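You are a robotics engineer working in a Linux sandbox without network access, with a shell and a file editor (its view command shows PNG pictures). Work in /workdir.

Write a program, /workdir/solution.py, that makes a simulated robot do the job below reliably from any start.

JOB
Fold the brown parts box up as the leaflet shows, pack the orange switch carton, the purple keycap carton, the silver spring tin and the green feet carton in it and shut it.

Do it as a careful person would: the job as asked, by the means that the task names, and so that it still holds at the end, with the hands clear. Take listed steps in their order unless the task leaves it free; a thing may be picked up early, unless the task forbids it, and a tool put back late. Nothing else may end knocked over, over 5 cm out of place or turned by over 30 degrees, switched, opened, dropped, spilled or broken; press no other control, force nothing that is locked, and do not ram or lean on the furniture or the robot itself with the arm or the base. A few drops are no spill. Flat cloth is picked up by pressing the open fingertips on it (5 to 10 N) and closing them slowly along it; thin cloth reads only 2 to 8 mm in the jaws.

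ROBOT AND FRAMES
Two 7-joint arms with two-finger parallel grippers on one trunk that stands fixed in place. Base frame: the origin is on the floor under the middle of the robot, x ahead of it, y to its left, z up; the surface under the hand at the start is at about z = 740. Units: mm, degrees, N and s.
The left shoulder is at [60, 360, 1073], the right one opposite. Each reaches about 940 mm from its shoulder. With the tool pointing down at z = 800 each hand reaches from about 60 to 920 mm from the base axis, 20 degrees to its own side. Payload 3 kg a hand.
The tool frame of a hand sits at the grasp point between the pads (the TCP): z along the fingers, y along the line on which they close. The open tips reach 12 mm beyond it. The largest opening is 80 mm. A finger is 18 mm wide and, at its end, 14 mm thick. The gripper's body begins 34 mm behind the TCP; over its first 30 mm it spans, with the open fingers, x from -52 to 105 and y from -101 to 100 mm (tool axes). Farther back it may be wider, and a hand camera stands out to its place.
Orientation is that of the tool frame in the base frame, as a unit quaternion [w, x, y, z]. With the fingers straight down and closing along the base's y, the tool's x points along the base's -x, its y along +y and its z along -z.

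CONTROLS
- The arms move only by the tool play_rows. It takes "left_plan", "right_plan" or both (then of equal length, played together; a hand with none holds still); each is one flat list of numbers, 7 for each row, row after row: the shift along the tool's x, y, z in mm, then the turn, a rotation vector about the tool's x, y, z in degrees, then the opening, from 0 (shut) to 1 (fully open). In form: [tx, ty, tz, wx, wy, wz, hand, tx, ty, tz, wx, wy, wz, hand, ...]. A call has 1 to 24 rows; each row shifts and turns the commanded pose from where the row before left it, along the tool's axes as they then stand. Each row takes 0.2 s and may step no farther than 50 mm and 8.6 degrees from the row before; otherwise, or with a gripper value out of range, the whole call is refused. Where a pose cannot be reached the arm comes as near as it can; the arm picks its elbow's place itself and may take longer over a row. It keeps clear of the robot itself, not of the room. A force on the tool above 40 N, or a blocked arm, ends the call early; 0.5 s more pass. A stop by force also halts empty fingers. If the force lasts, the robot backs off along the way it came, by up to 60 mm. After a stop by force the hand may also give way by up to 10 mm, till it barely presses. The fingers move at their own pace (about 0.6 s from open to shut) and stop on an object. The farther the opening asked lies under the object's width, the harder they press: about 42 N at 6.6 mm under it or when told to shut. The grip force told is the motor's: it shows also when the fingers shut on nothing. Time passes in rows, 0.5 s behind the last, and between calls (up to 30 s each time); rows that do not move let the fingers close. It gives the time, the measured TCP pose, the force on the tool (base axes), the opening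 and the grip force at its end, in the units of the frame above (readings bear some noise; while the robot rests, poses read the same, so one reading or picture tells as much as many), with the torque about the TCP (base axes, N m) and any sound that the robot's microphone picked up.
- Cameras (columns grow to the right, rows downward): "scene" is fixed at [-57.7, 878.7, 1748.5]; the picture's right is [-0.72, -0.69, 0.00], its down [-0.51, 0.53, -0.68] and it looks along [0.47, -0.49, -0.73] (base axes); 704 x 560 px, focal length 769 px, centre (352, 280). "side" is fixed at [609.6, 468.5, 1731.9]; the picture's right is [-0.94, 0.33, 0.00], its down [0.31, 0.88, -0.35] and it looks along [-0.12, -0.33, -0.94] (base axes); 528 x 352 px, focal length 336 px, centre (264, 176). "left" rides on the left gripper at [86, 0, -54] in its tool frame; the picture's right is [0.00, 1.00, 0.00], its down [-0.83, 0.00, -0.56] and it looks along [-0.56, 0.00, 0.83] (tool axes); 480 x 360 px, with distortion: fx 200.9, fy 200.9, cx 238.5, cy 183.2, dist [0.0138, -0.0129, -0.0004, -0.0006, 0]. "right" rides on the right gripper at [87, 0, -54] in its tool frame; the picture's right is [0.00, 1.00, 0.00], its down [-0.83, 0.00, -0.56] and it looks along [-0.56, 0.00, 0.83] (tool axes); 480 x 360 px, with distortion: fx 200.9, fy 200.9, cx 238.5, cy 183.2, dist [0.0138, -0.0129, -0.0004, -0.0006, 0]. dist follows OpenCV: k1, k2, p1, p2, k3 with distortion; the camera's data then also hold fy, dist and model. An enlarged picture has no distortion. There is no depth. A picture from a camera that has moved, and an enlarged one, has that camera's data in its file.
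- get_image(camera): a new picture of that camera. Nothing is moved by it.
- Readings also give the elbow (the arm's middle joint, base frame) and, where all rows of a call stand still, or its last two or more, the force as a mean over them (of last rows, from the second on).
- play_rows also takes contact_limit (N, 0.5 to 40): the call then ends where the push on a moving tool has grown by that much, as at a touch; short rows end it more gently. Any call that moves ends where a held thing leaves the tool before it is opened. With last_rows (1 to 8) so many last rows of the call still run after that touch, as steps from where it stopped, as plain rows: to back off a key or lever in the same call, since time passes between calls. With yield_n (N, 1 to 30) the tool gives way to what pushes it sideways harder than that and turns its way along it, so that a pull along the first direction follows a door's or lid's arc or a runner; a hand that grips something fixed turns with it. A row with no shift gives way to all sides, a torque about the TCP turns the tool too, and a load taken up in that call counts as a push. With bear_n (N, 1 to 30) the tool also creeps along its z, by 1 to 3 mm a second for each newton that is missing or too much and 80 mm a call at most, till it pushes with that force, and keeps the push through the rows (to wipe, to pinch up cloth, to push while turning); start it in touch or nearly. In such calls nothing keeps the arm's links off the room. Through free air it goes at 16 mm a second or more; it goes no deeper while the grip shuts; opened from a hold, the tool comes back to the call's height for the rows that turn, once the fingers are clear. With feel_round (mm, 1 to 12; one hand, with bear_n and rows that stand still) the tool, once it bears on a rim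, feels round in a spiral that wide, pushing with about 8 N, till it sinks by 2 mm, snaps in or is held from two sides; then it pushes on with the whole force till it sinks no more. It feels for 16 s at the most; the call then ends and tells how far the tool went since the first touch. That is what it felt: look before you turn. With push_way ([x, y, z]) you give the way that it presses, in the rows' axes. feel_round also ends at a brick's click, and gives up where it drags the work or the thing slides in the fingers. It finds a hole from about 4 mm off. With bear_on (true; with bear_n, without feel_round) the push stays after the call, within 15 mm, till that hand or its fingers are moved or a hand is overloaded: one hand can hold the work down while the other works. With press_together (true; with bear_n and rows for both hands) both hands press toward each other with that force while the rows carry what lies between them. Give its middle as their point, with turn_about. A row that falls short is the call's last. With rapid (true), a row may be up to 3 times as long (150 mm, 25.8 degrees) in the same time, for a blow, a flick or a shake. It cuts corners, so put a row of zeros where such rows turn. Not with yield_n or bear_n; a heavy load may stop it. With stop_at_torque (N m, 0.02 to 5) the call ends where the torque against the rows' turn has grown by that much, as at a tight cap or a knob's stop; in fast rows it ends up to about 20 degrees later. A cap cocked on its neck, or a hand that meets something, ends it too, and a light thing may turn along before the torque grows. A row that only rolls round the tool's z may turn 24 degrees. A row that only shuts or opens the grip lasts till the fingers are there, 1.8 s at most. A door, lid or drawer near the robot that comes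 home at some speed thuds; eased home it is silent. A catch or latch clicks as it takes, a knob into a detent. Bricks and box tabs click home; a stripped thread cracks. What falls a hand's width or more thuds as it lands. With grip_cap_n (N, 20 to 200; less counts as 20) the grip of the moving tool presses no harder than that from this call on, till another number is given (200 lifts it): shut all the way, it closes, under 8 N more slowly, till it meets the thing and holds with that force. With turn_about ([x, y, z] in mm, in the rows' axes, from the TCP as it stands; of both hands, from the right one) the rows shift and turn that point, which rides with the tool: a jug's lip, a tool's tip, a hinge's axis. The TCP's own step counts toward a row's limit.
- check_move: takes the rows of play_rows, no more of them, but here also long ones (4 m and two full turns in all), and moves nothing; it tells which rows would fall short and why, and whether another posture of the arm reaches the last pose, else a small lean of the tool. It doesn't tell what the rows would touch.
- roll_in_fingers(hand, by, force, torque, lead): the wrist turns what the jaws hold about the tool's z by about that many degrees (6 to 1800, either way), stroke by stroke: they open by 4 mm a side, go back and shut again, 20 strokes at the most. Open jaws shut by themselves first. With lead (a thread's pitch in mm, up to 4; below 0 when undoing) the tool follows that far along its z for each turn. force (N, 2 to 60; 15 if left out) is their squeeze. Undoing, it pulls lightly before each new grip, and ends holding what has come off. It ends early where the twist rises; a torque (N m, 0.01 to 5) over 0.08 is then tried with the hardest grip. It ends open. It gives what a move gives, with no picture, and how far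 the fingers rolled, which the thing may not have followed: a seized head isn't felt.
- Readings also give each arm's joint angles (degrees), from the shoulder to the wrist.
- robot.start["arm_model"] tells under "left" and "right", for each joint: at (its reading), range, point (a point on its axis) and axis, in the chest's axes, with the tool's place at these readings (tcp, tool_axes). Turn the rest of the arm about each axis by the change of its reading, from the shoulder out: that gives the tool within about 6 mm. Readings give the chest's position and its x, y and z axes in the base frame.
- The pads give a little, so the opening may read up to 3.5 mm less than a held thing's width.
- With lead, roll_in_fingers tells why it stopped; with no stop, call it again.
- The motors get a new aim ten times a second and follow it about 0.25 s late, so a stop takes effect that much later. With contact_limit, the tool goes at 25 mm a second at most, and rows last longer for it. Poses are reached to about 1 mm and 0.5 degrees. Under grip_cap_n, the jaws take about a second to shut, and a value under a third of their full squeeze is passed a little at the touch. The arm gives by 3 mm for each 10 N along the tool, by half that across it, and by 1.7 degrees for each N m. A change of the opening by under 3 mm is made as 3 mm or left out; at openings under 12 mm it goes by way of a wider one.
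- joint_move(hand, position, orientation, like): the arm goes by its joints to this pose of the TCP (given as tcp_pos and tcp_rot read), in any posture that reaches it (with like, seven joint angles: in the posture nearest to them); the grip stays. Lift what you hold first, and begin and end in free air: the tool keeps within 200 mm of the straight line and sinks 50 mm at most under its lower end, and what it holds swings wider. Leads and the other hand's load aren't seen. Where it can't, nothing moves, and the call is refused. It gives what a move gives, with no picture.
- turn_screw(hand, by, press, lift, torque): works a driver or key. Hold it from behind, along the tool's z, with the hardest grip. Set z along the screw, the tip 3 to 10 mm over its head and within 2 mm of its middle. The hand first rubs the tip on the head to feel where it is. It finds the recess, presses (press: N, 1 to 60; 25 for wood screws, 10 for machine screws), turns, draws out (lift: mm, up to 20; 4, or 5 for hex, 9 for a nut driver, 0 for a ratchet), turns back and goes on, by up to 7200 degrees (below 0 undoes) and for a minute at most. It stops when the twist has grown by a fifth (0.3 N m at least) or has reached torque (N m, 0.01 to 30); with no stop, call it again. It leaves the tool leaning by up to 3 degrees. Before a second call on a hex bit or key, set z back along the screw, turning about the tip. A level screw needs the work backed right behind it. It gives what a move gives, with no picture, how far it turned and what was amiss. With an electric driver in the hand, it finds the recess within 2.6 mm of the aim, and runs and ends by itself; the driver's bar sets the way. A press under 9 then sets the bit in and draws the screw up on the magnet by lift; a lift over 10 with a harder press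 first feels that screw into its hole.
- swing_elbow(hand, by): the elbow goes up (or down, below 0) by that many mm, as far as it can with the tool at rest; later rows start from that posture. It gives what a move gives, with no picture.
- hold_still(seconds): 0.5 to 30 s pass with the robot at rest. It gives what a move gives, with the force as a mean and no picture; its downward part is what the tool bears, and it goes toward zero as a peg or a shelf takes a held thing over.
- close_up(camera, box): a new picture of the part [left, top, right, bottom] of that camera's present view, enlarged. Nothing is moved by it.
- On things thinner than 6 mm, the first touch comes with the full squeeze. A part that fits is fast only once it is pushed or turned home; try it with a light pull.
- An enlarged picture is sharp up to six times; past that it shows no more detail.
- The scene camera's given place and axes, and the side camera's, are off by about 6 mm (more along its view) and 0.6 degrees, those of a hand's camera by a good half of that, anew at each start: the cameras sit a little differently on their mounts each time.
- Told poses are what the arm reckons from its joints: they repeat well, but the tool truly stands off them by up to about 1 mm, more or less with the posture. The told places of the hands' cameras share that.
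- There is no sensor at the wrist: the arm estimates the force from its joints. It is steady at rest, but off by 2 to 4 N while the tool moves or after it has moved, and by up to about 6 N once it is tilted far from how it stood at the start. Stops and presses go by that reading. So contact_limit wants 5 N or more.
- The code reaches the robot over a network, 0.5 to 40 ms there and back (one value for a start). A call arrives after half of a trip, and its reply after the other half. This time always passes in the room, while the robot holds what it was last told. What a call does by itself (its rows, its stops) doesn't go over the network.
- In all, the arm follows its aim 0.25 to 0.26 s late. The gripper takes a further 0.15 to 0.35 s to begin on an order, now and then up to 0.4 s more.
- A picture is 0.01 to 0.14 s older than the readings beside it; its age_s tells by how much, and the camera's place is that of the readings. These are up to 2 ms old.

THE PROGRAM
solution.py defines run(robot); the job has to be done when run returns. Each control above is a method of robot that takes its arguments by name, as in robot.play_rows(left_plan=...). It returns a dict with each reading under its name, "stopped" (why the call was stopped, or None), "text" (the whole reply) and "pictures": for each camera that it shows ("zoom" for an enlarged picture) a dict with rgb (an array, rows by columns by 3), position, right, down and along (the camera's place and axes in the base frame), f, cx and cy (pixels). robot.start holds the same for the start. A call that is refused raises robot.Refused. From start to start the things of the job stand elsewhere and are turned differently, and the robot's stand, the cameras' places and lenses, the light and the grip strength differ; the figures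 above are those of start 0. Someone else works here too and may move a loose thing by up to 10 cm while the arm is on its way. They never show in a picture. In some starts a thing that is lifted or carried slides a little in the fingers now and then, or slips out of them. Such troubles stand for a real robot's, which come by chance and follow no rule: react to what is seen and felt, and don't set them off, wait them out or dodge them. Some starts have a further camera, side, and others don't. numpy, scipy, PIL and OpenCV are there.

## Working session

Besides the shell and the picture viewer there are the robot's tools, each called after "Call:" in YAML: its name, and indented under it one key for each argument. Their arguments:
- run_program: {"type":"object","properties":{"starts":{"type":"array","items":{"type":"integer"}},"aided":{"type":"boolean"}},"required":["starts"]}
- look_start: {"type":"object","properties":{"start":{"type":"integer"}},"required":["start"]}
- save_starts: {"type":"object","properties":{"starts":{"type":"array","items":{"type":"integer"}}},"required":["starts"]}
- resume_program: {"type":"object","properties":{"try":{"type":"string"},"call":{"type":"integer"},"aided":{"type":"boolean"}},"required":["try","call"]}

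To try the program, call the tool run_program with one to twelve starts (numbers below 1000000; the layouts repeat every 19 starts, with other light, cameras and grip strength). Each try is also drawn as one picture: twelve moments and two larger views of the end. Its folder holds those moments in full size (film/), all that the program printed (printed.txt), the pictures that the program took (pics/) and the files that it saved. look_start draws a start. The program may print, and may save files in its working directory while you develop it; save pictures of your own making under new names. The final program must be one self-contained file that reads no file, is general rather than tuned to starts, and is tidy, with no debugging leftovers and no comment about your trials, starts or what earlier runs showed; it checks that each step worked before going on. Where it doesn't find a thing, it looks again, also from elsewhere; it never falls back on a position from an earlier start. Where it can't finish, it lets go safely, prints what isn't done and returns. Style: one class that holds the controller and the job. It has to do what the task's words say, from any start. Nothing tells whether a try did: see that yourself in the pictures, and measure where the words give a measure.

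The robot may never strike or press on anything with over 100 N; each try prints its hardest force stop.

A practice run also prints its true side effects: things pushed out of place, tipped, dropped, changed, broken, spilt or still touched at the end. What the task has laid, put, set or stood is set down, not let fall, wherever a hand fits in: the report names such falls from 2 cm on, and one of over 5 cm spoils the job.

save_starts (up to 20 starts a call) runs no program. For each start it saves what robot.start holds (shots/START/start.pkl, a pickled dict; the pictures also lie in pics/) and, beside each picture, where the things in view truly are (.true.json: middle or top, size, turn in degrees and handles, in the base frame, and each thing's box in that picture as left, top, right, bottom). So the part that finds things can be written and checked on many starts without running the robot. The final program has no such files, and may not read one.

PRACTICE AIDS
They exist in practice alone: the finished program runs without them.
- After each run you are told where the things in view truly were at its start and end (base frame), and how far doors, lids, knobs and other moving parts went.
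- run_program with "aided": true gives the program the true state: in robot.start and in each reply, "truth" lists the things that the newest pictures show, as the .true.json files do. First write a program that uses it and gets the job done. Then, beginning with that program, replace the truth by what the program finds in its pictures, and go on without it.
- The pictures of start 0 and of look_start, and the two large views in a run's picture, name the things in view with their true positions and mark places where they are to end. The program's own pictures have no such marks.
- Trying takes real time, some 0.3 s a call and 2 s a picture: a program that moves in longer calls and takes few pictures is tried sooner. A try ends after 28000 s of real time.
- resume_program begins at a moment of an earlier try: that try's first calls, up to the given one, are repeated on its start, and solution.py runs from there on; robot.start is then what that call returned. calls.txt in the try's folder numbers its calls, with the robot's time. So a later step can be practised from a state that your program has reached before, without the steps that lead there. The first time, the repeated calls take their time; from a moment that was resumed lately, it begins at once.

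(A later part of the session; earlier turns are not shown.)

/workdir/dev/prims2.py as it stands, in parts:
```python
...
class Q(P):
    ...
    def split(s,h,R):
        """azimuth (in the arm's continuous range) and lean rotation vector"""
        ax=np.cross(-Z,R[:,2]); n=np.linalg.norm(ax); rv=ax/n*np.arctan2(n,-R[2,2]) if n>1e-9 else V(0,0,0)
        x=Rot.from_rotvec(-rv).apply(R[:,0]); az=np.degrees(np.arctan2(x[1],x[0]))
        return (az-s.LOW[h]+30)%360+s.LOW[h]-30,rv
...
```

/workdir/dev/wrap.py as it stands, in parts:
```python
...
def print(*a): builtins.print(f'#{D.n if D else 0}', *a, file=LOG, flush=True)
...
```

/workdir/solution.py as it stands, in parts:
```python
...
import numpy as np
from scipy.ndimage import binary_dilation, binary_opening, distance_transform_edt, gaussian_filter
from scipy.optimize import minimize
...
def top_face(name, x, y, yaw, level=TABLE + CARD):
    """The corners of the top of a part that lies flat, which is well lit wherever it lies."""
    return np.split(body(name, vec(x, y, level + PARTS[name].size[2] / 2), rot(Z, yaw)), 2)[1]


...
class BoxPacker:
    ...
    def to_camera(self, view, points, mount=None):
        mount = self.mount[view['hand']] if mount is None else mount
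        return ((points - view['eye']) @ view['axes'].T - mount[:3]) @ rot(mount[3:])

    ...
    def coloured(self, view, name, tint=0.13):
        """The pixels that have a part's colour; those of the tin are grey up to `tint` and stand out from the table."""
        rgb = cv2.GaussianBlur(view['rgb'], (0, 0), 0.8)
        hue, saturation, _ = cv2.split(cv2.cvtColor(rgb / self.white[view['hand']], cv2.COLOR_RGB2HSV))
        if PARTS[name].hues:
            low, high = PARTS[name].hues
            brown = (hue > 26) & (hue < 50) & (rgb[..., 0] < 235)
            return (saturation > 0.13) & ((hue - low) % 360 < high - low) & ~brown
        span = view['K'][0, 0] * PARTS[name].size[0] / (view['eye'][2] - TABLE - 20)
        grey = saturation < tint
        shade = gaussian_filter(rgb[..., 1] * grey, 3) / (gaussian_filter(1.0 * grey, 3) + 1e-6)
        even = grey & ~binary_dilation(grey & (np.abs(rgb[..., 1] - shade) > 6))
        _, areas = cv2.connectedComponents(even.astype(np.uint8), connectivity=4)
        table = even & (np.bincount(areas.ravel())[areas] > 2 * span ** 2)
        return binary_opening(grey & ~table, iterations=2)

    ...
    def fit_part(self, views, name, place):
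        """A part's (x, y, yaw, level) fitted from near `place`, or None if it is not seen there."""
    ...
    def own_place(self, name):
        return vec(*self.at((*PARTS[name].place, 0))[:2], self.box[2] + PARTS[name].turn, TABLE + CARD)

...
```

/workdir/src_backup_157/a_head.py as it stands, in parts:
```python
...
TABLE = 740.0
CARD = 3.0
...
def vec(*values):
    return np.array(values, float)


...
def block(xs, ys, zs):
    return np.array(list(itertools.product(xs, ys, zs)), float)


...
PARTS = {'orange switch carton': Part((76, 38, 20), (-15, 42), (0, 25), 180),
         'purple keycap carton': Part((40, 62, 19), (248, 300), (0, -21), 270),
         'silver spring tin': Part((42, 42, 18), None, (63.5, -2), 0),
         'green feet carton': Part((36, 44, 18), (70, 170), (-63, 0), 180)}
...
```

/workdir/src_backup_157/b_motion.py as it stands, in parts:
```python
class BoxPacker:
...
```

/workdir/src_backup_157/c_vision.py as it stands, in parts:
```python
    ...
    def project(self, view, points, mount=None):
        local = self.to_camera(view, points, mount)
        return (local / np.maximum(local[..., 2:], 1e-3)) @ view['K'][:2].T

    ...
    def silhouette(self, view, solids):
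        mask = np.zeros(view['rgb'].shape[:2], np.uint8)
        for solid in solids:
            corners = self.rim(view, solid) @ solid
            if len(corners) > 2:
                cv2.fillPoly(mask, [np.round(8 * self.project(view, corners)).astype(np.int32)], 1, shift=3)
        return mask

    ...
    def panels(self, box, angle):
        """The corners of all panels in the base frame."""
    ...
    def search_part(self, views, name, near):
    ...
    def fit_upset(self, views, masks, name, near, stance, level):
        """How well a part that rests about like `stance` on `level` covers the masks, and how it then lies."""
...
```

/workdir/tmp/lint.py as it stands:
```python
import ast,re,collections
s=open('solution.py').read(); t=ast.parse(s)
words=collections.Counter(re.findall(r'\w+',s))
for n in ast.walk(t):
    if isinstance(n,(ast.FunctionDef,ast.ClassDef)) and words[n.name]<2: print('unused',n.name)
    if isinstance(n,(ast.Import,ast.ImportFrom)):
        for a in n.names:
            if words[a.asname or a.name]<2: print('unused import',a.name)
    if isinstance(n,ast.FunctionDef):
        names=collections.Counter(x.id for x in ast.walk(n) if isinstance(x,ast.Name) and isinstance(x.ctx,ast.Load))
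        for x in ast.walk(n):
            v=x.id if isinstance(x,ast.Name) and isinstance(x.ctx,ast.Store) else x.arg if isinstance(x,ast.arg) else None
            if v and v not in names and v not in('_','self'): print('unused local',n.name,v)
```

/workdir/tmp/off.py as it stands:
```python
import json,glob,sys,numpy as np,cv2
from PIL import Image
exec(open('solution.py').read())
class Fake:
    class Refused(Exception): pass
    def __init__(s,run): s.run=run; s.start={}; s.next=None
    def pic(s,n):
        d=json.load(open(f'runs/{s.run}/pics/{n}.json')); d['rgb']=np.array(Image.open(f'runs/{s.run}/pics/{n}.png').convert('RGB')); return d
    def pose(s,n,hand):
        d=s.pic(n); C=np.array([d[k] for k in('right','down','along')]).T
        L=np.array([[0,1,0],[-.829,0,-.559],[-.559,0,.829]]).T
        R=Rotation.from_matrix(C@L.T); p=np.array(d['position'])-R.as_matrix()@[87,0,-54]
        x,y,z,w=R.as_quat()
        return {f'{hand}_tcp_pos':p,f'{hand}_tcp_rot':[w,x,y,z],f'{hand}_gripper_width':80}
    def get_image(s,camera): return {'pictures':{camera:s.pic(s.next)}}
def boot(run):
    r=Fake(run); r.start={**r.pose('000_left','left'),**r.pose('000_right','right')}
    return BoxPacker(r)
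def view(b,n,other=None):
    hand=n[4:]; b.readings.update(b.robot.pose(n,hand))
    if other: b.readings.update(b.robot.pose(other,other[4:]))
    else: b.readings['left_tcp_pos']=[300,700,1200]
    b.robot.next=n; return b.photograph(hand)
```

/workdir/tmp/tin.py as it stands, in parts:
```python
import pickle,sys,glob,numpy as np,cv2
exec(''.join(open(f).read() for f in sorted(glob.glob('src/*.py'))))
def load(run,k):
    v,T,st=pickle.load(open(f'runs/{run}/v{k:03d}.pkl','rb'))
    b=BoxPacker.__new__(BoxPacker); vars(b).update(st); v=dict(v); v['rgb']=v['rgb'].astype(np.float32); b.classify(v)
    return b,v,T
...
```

```bash
cd /workdir && cat > tmp/org.py <<'E'
import sys; sys.path.insert(0,'tmp')
from tin import *
import os
from multiprocessing import Pool
from scipy.ndimage import binary_fill_holes
name='orange switch carton'
old=BoxPacker.coloured
def hsv(self,view):
    rgb = cv2.GaussianBlur(view['rgb'], (0, 0), 0.8)
    hue, saturation, _ = cv2.split(cv2.cvtColor(rgb / self.white[view['hand']], cv2.COLOR_RGB2HSV))
    low, high = PARTS[name].hues
    return (saturation > 0.13) & ((hue - low) % 360 < high - low), (hue > 26) & (hue < 50) & (rgb[..., 0] < 235)
def model(self,view,n,tint=.13):
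    if n!=name: return old(self,view,n,tint)
    m,brown=hsv(self,view)
    box=cv2.dilate(self.silhouette(view,self.panels(self.box,self.angle)),np.ones((25,25)))>0
    return m&~(brown&box)
def filled(self,view,n,tint=.13):
    if n!=name: return old(self,view,n,tint)
    m,brown=hsv(self,view)
    return m&binary_fill_holes(m&~brown)
V={'old':old,'model':model,'fill':filled}
def one(run):
    out=[]; prev=None
    for f in sorted(glob.glob(f'runs/{run}/v*.pkl')):
        k=int(f[-7:-4]); v,T,st=pickle.load(open(f,'rb'))
        ok=v['hand']=='right' and name in T and st.get('locked') and 'packed' in st and 'seen' in st and 990<v['eye'][2]<1015 and abs(v['axes'][2][2]+.83)<.02
        if not ok: prev=None; continue
        b,v,T=load(run,k); t=T[name]
        if prev is not None and prev[0]==k-1 and not t.get('tilt',0)%180 and t['centre'][2]<756 and not [o for o in out if abs(o[2]-t['centre'][0])<3]:
            views=[prev[1],v]; c=np.array([b.project(w,vec(*t['centre'][:2],763)) for w in views])
            if ((c>20)&(c<[460,250])).all():
                for gain in (1,.85):
                    ws=[{**w,'rgb':w['rgb']*gain} for w in views]; res={}
                    for key,fn in V.items():
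                        BoxPacker.coloured=fn
                        p=b.search_part(ws,name,vec(*t['centre'][:2])+20)
                        res[key]=None if p is None else round(float(np.hypot(*(p[:2]-t['centre'][:2]))),1)
                    out.append((run,k,t['centre'][0],gain,name in st['packed'],res))
        prev=(k,v)
    return out
if __name__=='__main__':
    runs={d.split('start')[1]:os.path.basename(d) for d in sorted(glob.glob('runs/1*')) if len(glob.glob(d+'/v*.pkl'))>60}
    with Pool(2) as p: R=sum(p.map(one,list(runs.values())),[])
    print(len(runs),len(R))
    for gain in (1,.85):
        for packed in (False,True):
            S=[r for r in R if r[3]==gain and r[4]==packed]
            print(gain,packed,len(S),{k:(sum(r[5][k] is None for r in S),sum((r[5][k] or 0)>4 for r in S)) for k in V})
    for r in R:
        if any(x is None or x>4 for x in r[5].values()): print(r)
E
timeout 570 python3 tmp/org.py 2>&1 | tail -40
```

```text
44 90
1 False 45 {'old': (0, 0), 'model': (0, 0), 'fill': (0, 0)}
1 True 0 {'old': (0, 0), 'model': (0, 0), 'fill': (0, 0)}
0.85 False 45 {'old': (11, 0), 'model': (0, 0), 'fill': (1, 0)}
0.85 True 0 {'old': (0, 0), 'model': (0, 0), 'fill': (0, 0)}
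('120_start3018', 36, 450.0, 0.85, False, {'old': None, 'model': 0.4, 'fill': 0.4})
('127_start5002', 70, 608.0, 0.85, False, {'old': None, 'model': 3.6, 'fill': None})
('126_start5003', 70, 669.0, 0.85, False, {'old': None, 'model': 0.7, 'fill': 0.7})
('121_start5005', 70, 463.0, 0.85, False, {'old': None, 'model': 1.8, 'fill': 1.8})
('121_start5009', 70, 589.0, 0.85, False, {'old': None, 'model': 1.1, 'fill': 1.1})
('149_start6009', 70, 608.0, 0.85, False, {'old': None, 'model': 1.6, 'fill': 1.6})
('149_start6010', 70, 668.0, 0.85, False, {'old': None, 'model': 0.7, 'fill': 0.7})
('149_start6011', 70, 617.0, 0.85, False, {'old': None, 'model': 0.7, 'fill': 0.7})
('149_start6018', 70, 463.0, 0.85, False, {'old': None, 'model': 1.1, 'fill': 1.1})
('149_start6020', 70, 447.0, 0.85, False, {'old': None, 'model': 1.8, 'fill': 1.8})
('156_start4008', 70, 445.0, 0.85, False, {'old': None, 'model': 1.2, 'fill': 1.2})
```

```bash
cd /workdir && cat > tmp/org2.py <<'E'
import sys; sys.path.insert(0,'tmp')
from org import *
def blob(self,view,n,tint=.13):
    if n!=name: return old(self,view,n,tint)
    m,brown=hsv(self,view)
    span = view['K'][0, 0] * 76 / (view['eye'][2] - TABLE - 20)
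    _, areas = cv2.connectedComponents(m.astype(np.uint8), connectivity=4)
    return m&~(brown&(np.bincount(areas.ravel())[areas] > 2 * span ** 2))
V={'old':old,'model':model,'blob':blob}
def one(run):
    out=[]; prev=None; n=0
    for f in sorted(glob.glob(f'runs/{run}/v*.pkl')):
        k=int(f[-7:-4]); v,T,st=pickle.load(open(f,'rb'))
        ok=v['hand']=='right' and st.get('locked') and 'seen' in st and 990<v['eye'][2]<1015 and abs(v['axes'][2][2]+.83)<.02
        if not ok: prev=None; continue
        b,v,T=load(run,k)
        if prev is not None and prev[0]==k-1 and name in T and not n:
            n+=1; t=T[name]; views=[prev[1],v]; near=vec(*t['centre'][:2]); res={}
            gone=[cv2.dilate(b.silhouette(w,[block((near[0]-45,near[0]+45),(near[1]-45,near[1]+45),(740,765))]),np.ones((5,5)))==0 for w in views]
            for key,fn in V.items():
                BoxPacker.coloured=fn
                ws=[{**w,'rgb':w['rgb']*.85} for w in views]
                p=b.search_part(ws,name,near+20)
                err=None if p is None else round(float(np.hypot(*(p[:2]-near))),1)
                masks=[fn(b,w,name)&g for w,g in zip(views,gone)]
                merit=b.fit_upset(views,masks,name,near,np.eye(3),TABLE+CARD)
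                it=iter(masks); calls=[0]
                def hid(self,view,n,tint=.13,fn=fn): return fn(self,view,n,tint)&gone[0 if view is views[0] else 1]
                BoxPacker.coloured=hid
                res[key]=(err,int(merit[0]),b.search_part(views,name,near) is not None)
            out.append((run,k,res))
        prev=(k,v)
    return out
if __name__=='__main__':
    runs={d.split('start')[1]:os.path.basename(d) for d in sorted(glob.glob('runs/1*')) if len(glob.glob(d+'/v*.pkl'))>60}
    with Pool(2) as p: R=sum(p.map(one,list(runs.values())),[])
    print(len(R))
    for k in V:
        print(k,'missed',sum(r[2][k][0] is None for r in R),'false flat',sum(r[2][k][2] for r in R),'false upset merits',sorted(r[2][k][1] for r in R)[-8:])
E
timeout 570 python3 tmp/org2.py 2>&1 | tail -20
```

```text
43
old missed 10 false flat 0 false upset merits [0, 0, 0, 0, 0, 172, 574, 670]
model missed 0 false flat 0 false upset merits [670, 1012, 1064, 1157, 1175, 1204, 1548, 2052]
blob missed 0 false flat 2 false upset merits [984, 1012, 1157, 1171, 1175, 1204, 1301, 1548]
```

```bash
cd /workdir && cat > tmp/org3.py <<'E'
import sys; sys.path.insert(0,'tmp')
import org2
from org2 import *
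def mk(it):
    def fn(self,view,n,tint=.13):
        if n!=name: return old(self,view,n,tint)
        m,brown=hsv(self,view); s=m&~brown
        return m&binary_fill_holes(binary_dilation(s,iterations=it) if it else s)
    return fn
org2.V.clear(); org2.V.update({'old':old,'fill':mk(0),'fill1':mk(1),'fill2':mk(2)})
if __name__=='__main__':
    runs={d.split('start')[1]:os.path.basename(d) for d in sorted(glob.glob('runs/1*')) if len(glob.glob(d+'/v*.pkl'))>60}
    with Pool(2) as p: R=sum(p.map(org2.one,list(runs.values())),[])
    print(len(R))
    for k in org2.V:
        print(k,'missed',sum(r[2][k][0] is None for r in R),'false flat',sum(r[2][k][2] for r in R),'false upset merits',sorted(r[2][k][1] for r in R)[-8:])
    print([(r[0],r[1],r[2]['old']) for r in R if r[2]['old'][1]>100])
E
timeout 570 python3 tmp/org3.py 2>&1 | tail -20
```

```text
43
old missed 10 false flat 0 false upset merits [0, 0, 0, 0, 0, 172, 574, 670]
fill missed 1 false flat 0 false upset merits [0, 0, 0, 0, 0, 172, 574, 677]
fill1 missed 0 false flat 0 false upset merits [0, 0, 0, 0, 0, 186, 683, 832]
fill2 missed 0 false flat 0 false upset merits [0, 0, 0, 0, 0, 250, 672, 1204]
[('127_start5002', 70, (None, 172, False)), ('149_start6018', 70, (None, 574, False)), ('149_start6020', 70, (None, 670, False))]
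```

```bash
cd /workdir && grep -ln "brown = (hue" src/*.py && python3 - <<'E'
import glob
for f in glob.glob('src/*.py'):
    s=open(f).read(); t=s
    t=t.replace("""            brown = (hue > 26) & (hue < 50) & (rgb[..., 0] < 235)
            return (saturation > 0.13) & ((hue - low) % 360 < high - low) & ~brown
""","""            tinted = (saturation > 0.13) & ((hue - low) % 360 < high - low)
            brown = (hue > 26) & (hue < 50) & (rgb[..., 0] < 235)
            return tinted & binary_fill_holes(binary_dilation(tinted & ~brown))  # a shining orange top looks like card
""").replace("import binary_dilation, binary_opening,","import binary_dilation, binary_fill_holes, binary_opening,")
    if t!=s: open(f,'w').write(t); print('edited',f)
E
cat src/*.py > tmp/new.py; diff tmp/new.py solution_157.py; awk 'length>120' tmp/new.py
sed -i "s#exec(open('solution.py').read())#exec(open('tmp/new.py').read())#" tmp/off.py && python3 tmp/off2.py | head -2
cat > tmp/org4.py <<'E'
import sys; sys.path.insert(0,'tmp')
from tin import *
import os
from multiprocessing import Pool
name='orange switch carton'
new=BoxPacker.coloured
def old(self,view,n,tint=.13):
    rgb = cv2.GaussianBlur(view['rgb'], (0, 0), 0.8)
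    hue, saturation, _ = cv2.split(cv2.cvtColor(rgb / self.white[view['hand']], cv2.COLOR_RGB2HSV))
    low, high = PARTS[name].hues
    return (saturation > 0.13) & ((hue - low) % 360 < high - low)&~((hue > 26) & (hue < 50) & (rgb[..., 0] < 235))
def one(run):
    out=[]
    for f in sorted(glob.glob(f'runs/{run}/v*.pkl'))[60::2]:
        k=int(f[-7:-4]); v,T,st=pickle.load(open(f,'rb'))
        if not(v['hand']=='right' and st.get('locked') and 'seen' in st and st['angle']['back wall']<60 and st['angle']['left lid wing']>60): continue
        b,v,T=load(run,k); own=b.own_place(name); c=b.project(v,vec(*own[:2],763))
        if not(40<c[0]<440 and 40<c[1]<260) or b.to_camera(v,vec(*own[:2],763))[2]<50: continue
        there=name in st['packed']
        if not there and name in T and np.hypot(*(T[name]['centre'][:2]-own[:2]))<60: continue
        r=[]
        for fn in (old,new):
            BoxPacker.coloured=fn
            box=(b.silhouette(v,b.panels(b.box,b.angle))>0)&~(cv2.dilate(b.silhouette(v,[top_face(name,*own)]),np.ones((9,9)))>0)
            r+=[b.fit_part([v],name,own) is not None,int((fn(b,v,name)&box).sum())]
        out.append((run,k,there,*r))
    return out
if __name__=='__main__':
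    runs={d.split('start')[1]:os.path.basename(d) for d in sorted(glob.glob('runs/1*')) if len(glob.glob(d+'/v*.pkl'))>60}
    with Pool(2) as p: R=sum(p.map(one,list(runs.values())),[])
    for there in (False,True):
        S=np.array([r[3:] for r in R if r[2]==there]); print('there',there,len(S),'accepted old/new',S[:,0].sum(),S[:,2].sum(),'stray px old',np.percentile(S[:,1],[50,90,100]),'new',np.percentile(S[:,3],[50,90,100]))
E
timeout 500 python3 tmp/org4.py
```

```text
src/c_vision.py
edited src/a_head.py
edited src/c_vision.py
16c16
< from scipy.ndimage import binary_dilation, binary_fill_holes, binary_opening, distance_transform_edt, gaussian_filter
---
> from scipy.ndimage import binary_dilation, binary_opening, distance_transform_edt, gaussian_filter
587d586
<             tinted = (saturation > 0.13) & ((hue - low) % 360 < high - low)
589c588
<             return tinted & binary_fill_holes(binary_dilation(tinted & ~brown))  # a shining orange top looks like card
---
>             return (saturation > 0.13) & ((hue - low) % 360 < high - low) & ~brown
['496_right', '498_right', '500_right'] {'left': array([-0.80646566,  0.69142332, -2.53831297,  0.01756337, -0.08445736,
        0.06421   ]), 'right': array([ 2.41379416, -1.32342517,  5.71479621, -0.18028423,  0.11285856,
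there False 8 accepted old/new 0 0 stray px old [   0.  1708.8 1979. ] new [   0.  2223.3 2413. ]
there True 182 accepted old/new 182 182 stray px old [ 273.5 1430.  6480. ] new [ 555.5 2368.  7470. ]
```

```bash
cd /workdir && python3 tmp/off2.py | tail -4; cp tmp/new.py solution.py && python3 -m py_compile solution.py && cp solution.py solution_159.py && cp -r src src_backup_159 && python3 tmp/lint.py 2>&1 | tail -3; grep -n "open(\|pickle\|truth" solution.py | head; df -h /workdir | tail -1
```

```text
orange switch carton [ 610. -155.  160.] [ 609.7 -154.3  164.7  743.8] [[57, 57], [57, 57]] [np.float64(1.0), np.float64(1.0)]
purple keycap carton [ 675. -255.   60.] [ 676.1 -255.8   67.8  743.5] [[52, 52], [51, 52]] [np.float64(0.96), np.float64(0.74)]
silver spring tin [ 580. -225.    0.] [ 581.4 -224.8   -0.   743.8] [[36, 36], [36, 36]] [np.float64(1.0), np.float64(0.98)]
green feet carton [ 702.5 -185.    70. ] [ 704.3 -185.3   77.6  743.9] [[40, 40], [40, 40]] [np.float64(0.94), np.float64(0.93)]
unused local play plan
unused local search_part mask
unused local search_part mask
1234:    def is_laid_open(self):
/dev/vda        252G   13G   69G  16% /
```

Call:
run_program:
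  starts: [9006,9007,9008,9009,9010,9011,9012,9013,9014,9015]

```text
start 9006: the program ran to its end; ended at 1015 s after 591 calls; force stops 0; side effects: none; picture: runs/159_start9006/film.png
truly, at the start (base frame, mm): brown parts box middle [546.0, 277.0, 741.0], turned -4.0 degrees; orange switch carton middle [519.0, -182.0, 754.0], turned 157.0 degrees; brown parts box inside top [546.0, 278.0, 743.0], turned -4.0 degrees; purple keycap carton middle [467.0, -73.0, 753.0], turned 150.0 degrees; silver spring tin middle [557.0, -116.0, 753.0], turned 154.0 degrees; green feet carton middle [429.0, -139.0, 753.0], turned 160.0 degrees; brown parts box back wall middle [552.0, 363.0, 741.0], turned to -0.0 degrees (shut 90.0, open 0.0); brown parts box right back ear middle [673.0, 353.0, 741.0], turned to 0.0 degrees (shut 90.0, open 0.0); brown parts box right side middle [667.0, 268.0, 741.0], turned to 0.0 degrees (shut 90.0, open 0.0); brown parts box lid middle [558.0, 443.0, 741.0], turned to -0.0 degrees (shut 90.0, open 0.0); brown parts box right lid wing middle [668.0, 438.0, 741.0], turned to 0.0 degrees (shut 90.0, open 0.0); brown parts box front wall middle [540.0, 191.0, 741.0], turned to -0.0 degrees (shut 90.0, open 0.0); brown parts box left back ear middle [431.0, 371.0, 741.0], turned to 0.0 degrees (shut 90.0, open 0.0); brown parts box left side middle [425.0, 285.0, 741.0], turned to 0.0 degrees (shut 90.0, open 0.0); brown parts box right front ear middle [660.0, 181.0, 741.0], turned to -0.0 degrees (shut 90.0, open 0.0); brown parts box wall top middle [538.0, 163.0, 741.0], turned to -0.0 degrees (shut 90.0, open 0.0)
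truly, at the end (base frame, mm): brown parts box middle [501.0, 149.0, 741.0], turned -24.0 degrees; orange switch carton middle [512.0, 173.0, 753.0], turned -23.0 degrees; brown parts box inside top [501.0, 151.0, 743.0], turned -24.0 degrees; purple keycap carton middle [492.0, 131.0, 752.0], turned 156.0 degrees; silver spring tin middle [557.0, 122.0, 752.0], turned 155.0 degrees; green feet carton middle [443.0, 175.0, 752.0], turned 66.0 degrees; brown parts box wall top middle [477.0, 96.0, 791.0], turned to 87.7 degrees (shut 90.0, open 0.0); brown parts box right front ear middle [539.0, 69.0, 766.0], turned to 89.6 degrees (shut 90.0, open 0.0); brown parts box front wall middle [476.0, 93.0, 766.0], turned to 89.4 degrees (shut 90.0, open 0.0); brown parts box inner wall middle [478.0, 99.0, 767.0], turned to 91.5 degrees (shut 90.0, open 0.0); brown parts box lid flap middle [480.0, 103.0, 768.0], turned to 86.1 degrees (shut 90.0, open 0.0); brown parts box lid middle [503.0, 156.0, 789.0], turned to 93.6 degrees (shut 90.0, open 0.0); brown parts box right lid wing middle [586.0, 116.0, 771.0], turned to 90.3 degrees (shut 90.0, open 0.0); brown parts box right side middle [589.0, 110.0, 766.0], turned to 89.5 degrees (shut 90.0, open 0.0); brown parts box left front ear middle [415.0, 123.0, 766.0], turned to 89.6 degrees (shut 90.0, open 0.0); brown parts box left back ear middle [461.0, 231.0, 766.0], turned to 89.4 degrees (shut 90.0, open 0.0)
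truly, parts that move: brown parts box back wall turns from 90 (shut) to 0 (open) degrees: -0 at the start, -1.1 to 91.2 on the way, 87.8 at the end; brown parts box right back ear turns from 90 (shut) to 0 (open) degrees: 0 at the start, -6 to 145.4 on the way, 89.4 at the end; brown parts box right side turns from 90 (shut) to 0 (open) degrees: 0 at the start, 0 to 137.5 on the way, 89.5 at the end; brown parts box lid turns from 90 (shut) to 0 (open) degrees: -0 at the start, -0.5 to 93.6 on the way, 93.6 at the end; brown parts box right lid wing turns from 90 (shut) to 0 (open) degrees: 0 at the start, 0 to 153.7 on the way, 90.3 at the end; brown parts box front wall turns from 90 (shut) to 0 (open) degrees: -0 at the start, -0 to 91.2 on the way, 89.4 at the end; brown parts box left back ear turns from 90 (shut) to 0 (open) degrees: 0 at the start, -7.8 to 145.2 on the way, 89.4 at the end; brown parts box left side turns from 90 (shut) to 0 (open) degrees: 0 at the start, 0 to 138.2 on the way, 89.5 at the end
The box is folded, packed and shut.

start 9007: the program ran to its end; ended at 977 s after 589 calls; force stops 0; side effects: none; picture: runs/159_start9007/film.png
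truly, at the start (base frame, mm): brown parts box middle [487.0, 188.0, 741.0], turned 44.0 degrees; orange switch carton middle [433.0, -98.0, 754.0], turned -7.0 degrees; brown parts box inside top [486.0, 189.0, 743.0], turned 44.0 degrees; purple keycap carton middle [514.0, -189.0, 753.0], turned -14.0 degrees; silver spring tin middle [415.0, -172.0, 753.0], turned -10.0 degrees; green feet carton middle [532.0, -115.0, 753.0], turned -4.0 degrees; brown parts box right front ear middle [635.0, 209.0, 741.0], turned to -0.0 degrees (shut 90.0, open 0.0); brown parts box front wall middle [547.0, 126.0, 741.0], turned to -0.0 degrees (shut 90.0, open 0.0); brown parts box right side middle [574.0, 272.0, 741.0], turned to 0.0 degrees (shut 90.0, open 0.0); brown parts box wall top middle [567.0, 106.0, 741.0], turned to -0.0 degrees (shut 90.0, open 0.0); brown parts box inner wall middle [586.0, 86.0, 741.0], turned to -0.0 degrees (shut 90.0, open 0.0); brown parts box right back ear middle [514.0, 333.0, 741.0], turned to 0.0 degrees (shut 90.0, open 0.0); brown parts box back wall middle [427.0, 250.0, 741.0], turned to -0.0 degrees (shut 90.0, open 0.0); brown parts box left front ear middle [461.0, 41.0, 741.0], turned to -0.0 degrees (shut 90.0, open 0.0); brown parts box left side middle [400.0, 103.0, 741.0], turned to 0.0 degrees (shut 90.0, open 0.0); blue order tray middle [471.0, -143.0, 746.0], turned -10.0 degrees
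truly, at the end (base frame, mm): brown parts box middle [498.0, 150.0, 741.0], turned -23.0 degrees; orange switch carton middle [510.0, 174.0, 753.0], turned 157.0 degrees; brown parts box inside top [499.0, 152.0, 743.0], turned -23.0 degrees; purple keycap carton middle [491.0, 131.0, 752.0], turned -23.0 degrees; silver spring tin middle [556.0, 124.0, 752.0], turned -9.0 degrees; green feet carton middle [442.0, 175.0, 752.0], turned -113.0 degrees; brown parts box wall top middle [475.0, 96.0, 791.0], turned to 86.3 degrees (shut 90.0, open 0.0); brown parts box right front ear middle [537.0, 70.0, 766.0], turned to 89.6 degrees (shut 90.0, open 0.0); brown parts box front wall middle [474.0, 93.0, 766.0], turned to 89.4 degrees (shut 90.0, open 0.0); brown parts box inner wall middle [477.0, 100.0, 767.0], turned to 92.8 degrees (shut 90.0, open 0.0); brown parts box lid flap middle [478.0, 104.0, 767.0], turned to 85.4 degrees (shut 90.0, open 0.0); brown parts box lid middle [501.0, 156.0, 789.0], turned to 94.3 degrees (shut 90.0, open 0.0); brown parts box right lid wing middle [585.0, 118.0, 771.0], turned to 90.2 degrees (shut 90.0, open 0.0); brown parts box right side middle [587.0, 112.0, 766.0], turned to 89.6 degrees (shut 90.0, open 0.0); brown parts box left front ear middle [413.0, 123.0, 766.0], turned to 89.6 degrees (shut 90.0, open 0.0); brown parts box left back ear middle [458.0, 231.0, 766.0], turned to 89.4 degrees (shut 90.0, open 0.0)
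truly, parts that move: brown parts box right front ear turns from 90 (shut) to 0 (open) degrees: -0 at the start, -7.9 to 144.5 on the way, 89.6 at the end; brown parts box front wall turns from 90 (shut) to 0 (open) degrees: -0 at the start, -0 to 91.2 on the way, 89.4 at the end; brown parts box right side turns from 90 (shut) to 0 (open) degrees: 0 at the start, 0 to 138.4 on the way, 89.6 at the end; brown parts box wall top turns from 90 (shut) to 0 (open) degrees: -0 at the start, -0 to 89.8 on the way, 86.3 at the end; brown parts box inner wall turns from 90 (shut) to 0 (open) degrees: -0 at the start, -0 to 110.6 on the way, 92.8 at the end; brown parts box right back ear turns from 90 (shut) to 0 (open) degrees: 0 at the start, -7.9 to 145.2 on the way, 89.4 at the end; brown parts box back wall turns from 90 (shut) to 0 (open) degrees: -0 at the start, -1 to 90.7 on the way, 87.5 at the end; brown parts box left front ear turns from 90 (shut) to 0 (open) degrees: -0 at the start, -9.4 to 145.1 on the way, 89.6 at the end
The box is folded, packed and shut.

start 9008: the program ran to its end; ended at 998 s after 589 calls; force stops 0; side effects: none; picture: runs/159_start9008/film.png
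truly, at the start (base frame, mm): brown parts box middle [544.0, 262.0, 741.0], turned -35.0 degrees; orange switch carton middle [584.0, -211.0, 754.0], turned 143.0 degrees; brown parts box inside top [545.0, 263.0, 743.0], turned -35.0 degrees; purple keycap carton middle [561.0, -91.0, 753.0], turned 136.0 degrees; silver spring tin middle [637.0, -156.0, 753.0], turned 140.0 degrees; green feet carton middle [508.0, -146.0, 753.0], turned 146.0 degrees; blue order tray middle [574.0, -153.0, 746.0], turned 140.0 degrees; brown parts box front wall middle [494.0, 191.0, 741.0], turned to -0.0 degrees (shut 90.0, open 0.0); brown parts box right side middle [643.0, 192.0, 741.0], turned to 0.0 degrees (shut 90.0, open 0.0); brown parts box right front ear middle [593.0, 121.0, 741.0], turned to -0.0 degrees (shut 90.0, open 0.0); brown parts box wall top middle [478.0, 168.0, 741.0], turned to -0.0 degrees (shut 90.0, open 0.0); brown parts box inner wall middle [463.0, 146.0, 741.0], turned to -0.0 degrees (shut 90.0, open 0.0); brown parts box back wall middle [593.0, 333.0, 741.0], turned to -0.0 degrees (shut 90.0, open 0.0); brown parts box right back ear middle [692.0, 263.0, 741.0], turned to 0.0 degrees (shut 90.0, open 0.0); brown parts box left side middle [444.0, 331.0, 741.0], turned to 0.0 degrees (shut 90.0, open 0.0); brown parts box left front ear middle [394.0, 259.0, 741.0], turned to -0.0 degrees (shut 90.0, open 0.0)
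truly, at the end (base frame, mm): brown parts box middle [503.0, 149.0, 741.0], turned -24.0 degrees; orange switch carton middle [513.0, 172.0, 753.0], turned -25.0 degrees; brown parts box inside top [503.0, 150.0, 743.0], turned -24.0 degrees; purple keycap carton middle [493.0, 131.0, 752.0], turned 156.0 degrees; silver spring tin middle [560.0, 119.0, 752.0], turned 141.0 degrees; green feet carton middle [446.0, 175.0, 752.0], turned 65.0 degrees; brown parts box wall top middle [478.0, 95.0, 791.0], turned to 85.5 degrees (shut 90.0, open 0.0); brown parts box front wall middle [477.0, 92.0, 766.0], turned to 89.4 degrees (shut 90.0, open 0.0); brown parts box inner wall middle [480.0, 99.0, 767.0], turned to 93.6 degrees (shut 90.0, open 0.0); brown parts box lid flap middle [482.0, 103.0, 768.0], turned to 85.8 degrees (shut 90.0, open 0.0); brown parts box lid middle [506.0, 155.0, 789.0], turned to 93.9 degrees (shut 90.0, open 0.0); brown parts box right lid wing middle [589.0, 115.0, 771.0], turned to 89.3 degrees (shut 90.0, open 0.0); brown parts box right side middle [591.0, 109.0, 766.0], turned to 89.5 degrees (shut 90.0, open 0.0); brown parts box left back ear middle [464.0, 230.0, 766.0], turned to 89.4 degrees (shut 90.0, open 0.0); brown parts box left front ear middle [417.0, 123.0, 766.0], turned to 89.6 degrees (shut 90.0, open 0.0); brown parts box back wall middle [528.0, 206.0, 766.0], turned to 87.5 degrees (shut 90.0, open 0.0)
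truly, parts that move: brown parts box front wall turns from 90 (shut) to 0 (open) degrees: -0 at the start, -0 to 91.2 on the way, 89.4 at the end; brown parts box right side turns from 90 (shut) to 0 (open) degrees: 0 at the start, 0 to 137.3 on the way, 89.5 at the end; brown parts box right front ear turns from 90 (shut) to 0 (open) degrees: -0 at the start, -5.7 to 145.2 on the way, 89.6 at the end; brown parts box wall top turns from 90 (shut) to 0 (open) degrees: -0 at the start, -0 to 86.2 on the way, 85.5 at the end; brown parts box inner wall turns from 90 (shut) to 0 (open) degrees: -0 at the start, -0 to 109 on the way, 93.6 at the end; brown parts box back wall turns from 90 (shut) to 0 (open) degrees: -0 at the start, -1.1 to 90.7 on the way, 87.5 at the end; brown parts box right back ear turns from 90 (shut) to 0 (open) degrees: 0 at the start, -5.7 to 144.7 on the way, 89.5 at the end; brown parts box left side turns from 90 (shut) to 0 (open) degrees: 0 at the start, 0 to 139.7 on the way, 89.5 at the end
The box is folded, packed and shut.

start 9009: the program ran to its end; ended at 1009 s after 591 calls; force stops 0; side effects: none; picture: runs/159_start9009/film.png
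truly, at the start (base frame, mm): brown parts box middle [557.0, 257.0, 741.0], turned -7.0 degrees; orange switch carton middle [426.0, -259.0, 754.0], turned 150.0 degrees; brown parts box inside top [557.0, 259.0, 743.0], turned -7.0 degrees; purple keycap carton middle [388.0, -143.0, 753.0], turned 143.0 degrees; silver spring tin middle [472.0, -198.0, 753.0], turned 147.0 degrees; green feet carton middle [342.0, -204.0, 753.0], turned 153.0 degrees; brown parts box right side middle [677.0, 243.0, 741.0], turned to 0.0 degrees (shut 90.0, open 0.0); blue order tray middle [409.0, -202.0, 746.0], turned 147.0 degrees; brown parts box right front ear middle [667.0, 156.0, 741.0], turned to -0.0 degrees (shut 90.0, open 0.0); brown parts box front wall middle [547.0, 171.0, 741.0], turned to -0.0 degrees (shut 90.0, open 0.0); brown parts box right back ear middle [687.0, 328.0, 741.0], turned to 0.0 degrees (shut 90.0, open 0.0); brown parts box wall top middle [543.0, 143.0, 741.0], turned to -0.0 degrees (shut 90.0, open 0.0); brown parts box back wall middle [567.0, 343.0, 741.0], turned to -0.0 degrees (shut 90.0, open 0.0); brown parts box inner wall middle [540.0, 116.0, 741.0], turned to -0.0 degrees (shut 90.0, open 0.0); parts box leaflet middle [886.0, 281.0, 873.0], turned -92.0 degrees; brown parts box right lid wing middle [686.0, 413.0, 741.0], turned to 0.0 degrees (shut 90.0, open 0.0)
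truly, at the end (base frame, mm): brown parts box middle [499.0, 149.0, 741.0], turned -24.0 degrees; orange switch carton middle [509.0, 173.0, 753.0], turned -25.0 degrees; brown parts box inside top [500.0, 151.0, 743.0], turned -24.0 degrees; purple keycap carton middle [490.0, 130.0, 752.0], turned 156.0 degrees; silver spring tin middle [556.0, 120.0, 752.0], turned 148.0 degrees; green feet carton middle [440.0, 175.0, 752.0], turned 67.0 degrees; brown parts box wall top middle [475.0, 96.0, 791.0], turned to 88.3 degrees (shut 90.0, open 0.0); brown parts box front wall middle [474.0, 93.0, 766.0], turned to 89.4 degrees (shut 90.0, open 0.0); brown parts box inner wall middle [477.0, 99.0, 767.0], turned to 90.8 degrees (shut 90.0, open 0.0); brown parts box lid flap middle [479.0, 103.0, 766.0], turned to 84.9 degrees (shut 90.0, open 0.0); brown parts box lid middle [502.0, 156.0, 788.0], turned to 94.8 degrees (shut 90.0, open 0.0); brown parts box right lid wing middle [585.0, 116.0, 770.0], turned to 90.3 degrees (shut 90.0, open 0.0); brown parts box right side middle [587.0, 110.0, 766.0], turned to 89.7 degrees (shut 90.0, open 0.0); brown parts box left front ear middle [414.0, 123.0, 766.0], turned to 89.6 degrees (shut 90.0, open 0.0); brown parts box left back ear middle [460.0, 231.0, 766.0], turned to 89.5 degrees (shut 90.0, open 0.0); brown parts box back wall middle [525.0, 206.0, 766.0], turned to 87.6 degrees (shut 90.0, open 0.0)
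truly, parts that move: brown parts box right side turns from 90 (shut) to 0 (open) degrees: 0 at the start, 0 to 139 on the way, 89.7 at the end; brown parts box right front ear turns from 90 (shut) to 0 (open) degrees: -0 at the start, -9.3 to 143.8 on the way, 89.6 at the end; brown parts box front wall turns from 90 (shut) to 0 (open) degrees: -0 at the start, -0 to 91.1 on the way, 89.4 at the end; brown parts box right back ear turns from 90 (shut) to 0 (open) degrees: 0 at the start, -9.3 to 146.2 on the way, 89.7 at the end; brown parts box wall top turns from 90 (shut) to 0 (open) degrees: -0 at the start, -0 to 95 on the way, 88.3 at the end; brown parts box back wall turns from 90 (shut) to 0 (open) degrees: -0 at the start, -1.1 to 90.9 on the way, 87.6 at the end; brown parts box inner wall turns from 90 (shut) to 0 (open) degrees: -0 at the start, -0 to 109.2 on the way, 90.8 at the end; brown parts box right lid wing turns from 90 (shut) to 0 (open) degrees: 0 at the start, 0 to 153.7 on the way, 90.3 at the end
The box is folded, packed and shut.

start 9010: the program ran to its end; ended at 996 s after 587 calls; force stops 0; side effects: none; picture: runs/159_start9010/film.png
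truly, at the start (base frame, mm): brown parts box middle [554.0, 134.0, 741.0], turned -78.0 degrees; orange switch carton middle [437.0, -211.0, 754.0], turned 50.0 degrees; brown parts box inside top [556.0, 134.0, 743.0], turned -78.0 degrees; purple keycap carton middle [558.0, -193.0, 753.0], turned 43.0 degrees; silver spring tin middle [490.0, -266.0, 753.0], turned 47.0 degrees; green feet carton middle [505.0, -137.0, 753.0], turned 53.0 degrees; brown parts box front wall middle [470.0, 117.0, 741.0], turned to -0.0 degrees (shut 90.0, open 0.0); brown parts box wall top middle [442.0, 111.0, 741.0], turned to -0.0 degrees (shut 90.0, open 0.0); brown parts box inner wall middle [416.0, 106.0, 741.0], turned to -0.0 degrees (shut 90.0, open 0.0); brown parts box left side middle [530.0, 253.0, 741.0], turned to 0.0 degrees (shut 90.0, open 0.0); brown parts box left front ear middle [444.0, 235.0, 741.0], turned to -0.0 degrees (shut 90.0, open 0.0); brown parts box back wall middle [639.0, 151.0, 741.0], turned to -0.0 degrees (shut 90.0, open 0.0); brown parts box right side middle [579.0, 15.0, 741.0], turned to 0.0 degrees (shut 90.0, open 0.0); brown parts box right front ear middle [493.0, -2.0, 741.0], turned to -0.0 degrees (shut 90.0, open 0.0); blue order tray middle [496.0, -204.0, 746.0], turned 47.0 degrees; brown parts box left back ear middle [614.0, 270.0, 741.0], turned to 0.0 degrees (shut 90.0, open 0.0)
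truly, at the end (base frame, mm): brown parts box middle [501.0, 149.0, 741.0], turned -24.0 degrees; orange switch carton middle [511.0, 172.0, 753.0], turned -24.0 degrees; purple keycap carton middle [492.0, 130.0, 752.0], turned -25.0 degrees; silver spring tin middle [558.0, 120.0, 752.0], turned 48.0 degrees; green feet carton middle [442.0, 176.0, 752.0], turned -115.0 degrees; brown parts box wall top middle [476.0, 96.0, 791.0], turned to 87.9 degrees (shut 90.0, open 0.0); brown parts box front wall middle [475.0, 93.0, 766.0], turned to 89.4 degrees (shut 90.0, open 0.0); brown parts box inner wall middle [478.0, 99.0, 767.0], turned to 91.2 degrees (shut 90.0, open 0.0); brown parts box lid flap middle [480.0, 103.0, 767.0], turned to 85.7 degrees (shut 90.0, open 0.0); brown parts box right lid wing middle [586.0, 115.0, 771.0], turned to 90.2 degrees (shut 90.0, open 0.0); brown parts box lid middle [503.0, 155.0, 789.0], turned to 94.0 degrees (shut 90.0, open 0.0); brown parts box right side middle [589.0, 109.0, 766.0], turned to 89.6 degrees (shut 90.0, open 0.0); brown parts box left front ear middle [415.0, 124.0, 766.0], turned to 89.6 degrees (shut 90.0, open 0.0); brown parts box left back ear middle [462.0, 231.0, 766.0], turned to 89.4 degrees (shut 90.0, open 0.0); brown parts box back wall middle [526.0, 206.0, 766.0], turned to 87.5 degrees (shut 90.0, open 0.0); brown parts box left lid wing middle [419.0, 191.0, 771.0], turned to 90.6 degrees (shut 90.0, open 0.0)
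truly, parts that move: brown parts box front wall turns from 90 (shut) to 0 (open) degrees: -0 at the start, -0 to 91.1 on the way, 89.4 at the end; brown parts box wall top turns from 90 (shut) to 0 (open) degrees: -0 at the start, -0 to 93.8 on the way, 87.9 at the end; brown parts box inner wall turns from 90 (shut) to 0 (open) degrees: -0 at the start, -0 to 109.1 on the way, 91.2 at the end; brown parts box left side turns from 90 (shut) to 0 (open) degrees: 0 at the start, 0 to 138.7 on the way, 89.6 at the end; brown parts box left front ear turns from 90 (shut) to 0 (open) degrees: -0 at the start, -8.6 to 144.9 on the way, 89.6 at the end; brown parts box back wall turns from 90 (shut) to 0 (open) degrees: -0 at the start, -1.1 to 90.8 on the way, 87.5 at the end; brown parts box right side turns from 90 (shut) to 0 (open) degrees: 0 at the start, 0 to 139 on the way, 89.6 at the end; brown parts box right front ear turns from 90 (shut) to 0 (open) degrees: -0 at the start, -9.3 to 144.8 on the way, 89.6 at the end
The box is folded, packed and shut.

start 9011: the program ran to its end; ended at 1026 s after 618 calls; force stops 1, the hardest at 40 N; side effects: none; picture: runs/159_start9011/film.png
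truly, at the start (base frame, mm): brown parts box middle [642.0, 201.0, 741.0], turned -47.0 degrees; orange switch carton middle [608.0, -155.0, 754.0], turned -15.0 degrees; brown parts box inside top [643.0, 203.0, 743.0], turned -47.0 degrees; purple keycap carton middle [675.0, -257.0, 753.0], turned -22.0 degrees; silver spring tin middle [580.0, -226.0, 753.0], turned -18.0 degrees; green feet carton middle [703.0, -186.0, 753.0], turned -12.0 degrees; blue order tray middle [639.0, -205.0, 746.0], turned -18.0 degrees; brown parts box front wall middle [578.0, 143.0, 741.0], turned to -0.0 degrees (shut 90.0, open 0.0); brown parts box right side middle [724.0, 113.0, 741.0], turned to 0.0 degrees (shut 90.0, open 0.0); brown parts box wall top middle [558.0, 124.0, 741.0], turned to -0.0 degrees (shut 90.0, open 0.0); brown parts box back wall middle [705.0, 260.0, 741.0], turned to -0.0 degrees (shut 90.0, open 0.0); brown parts box right front ear middle [660.0, 53.0, 741.0], turned to -0.0 degrees (shut 90.0, open 0.0); brown parts box inner wall middle [538.0, 105.0, 741.0], turned to -0.0 degrees (shut 90.0, open 0.0); brown parts box right back ear middle [787.0, 171.0, 741.0], turned to 0.0 degrees (shut 90.0, open 0.0); brown parts box left side middle [559.0, 290.0, 741.0], turned to 0.0 degrees (shut 90.0, open 0.0); brown parts box left front ear middle [495.0, 231.0, 741.0], turned to -0.0 degrees (shut 90.0, open 0.0)
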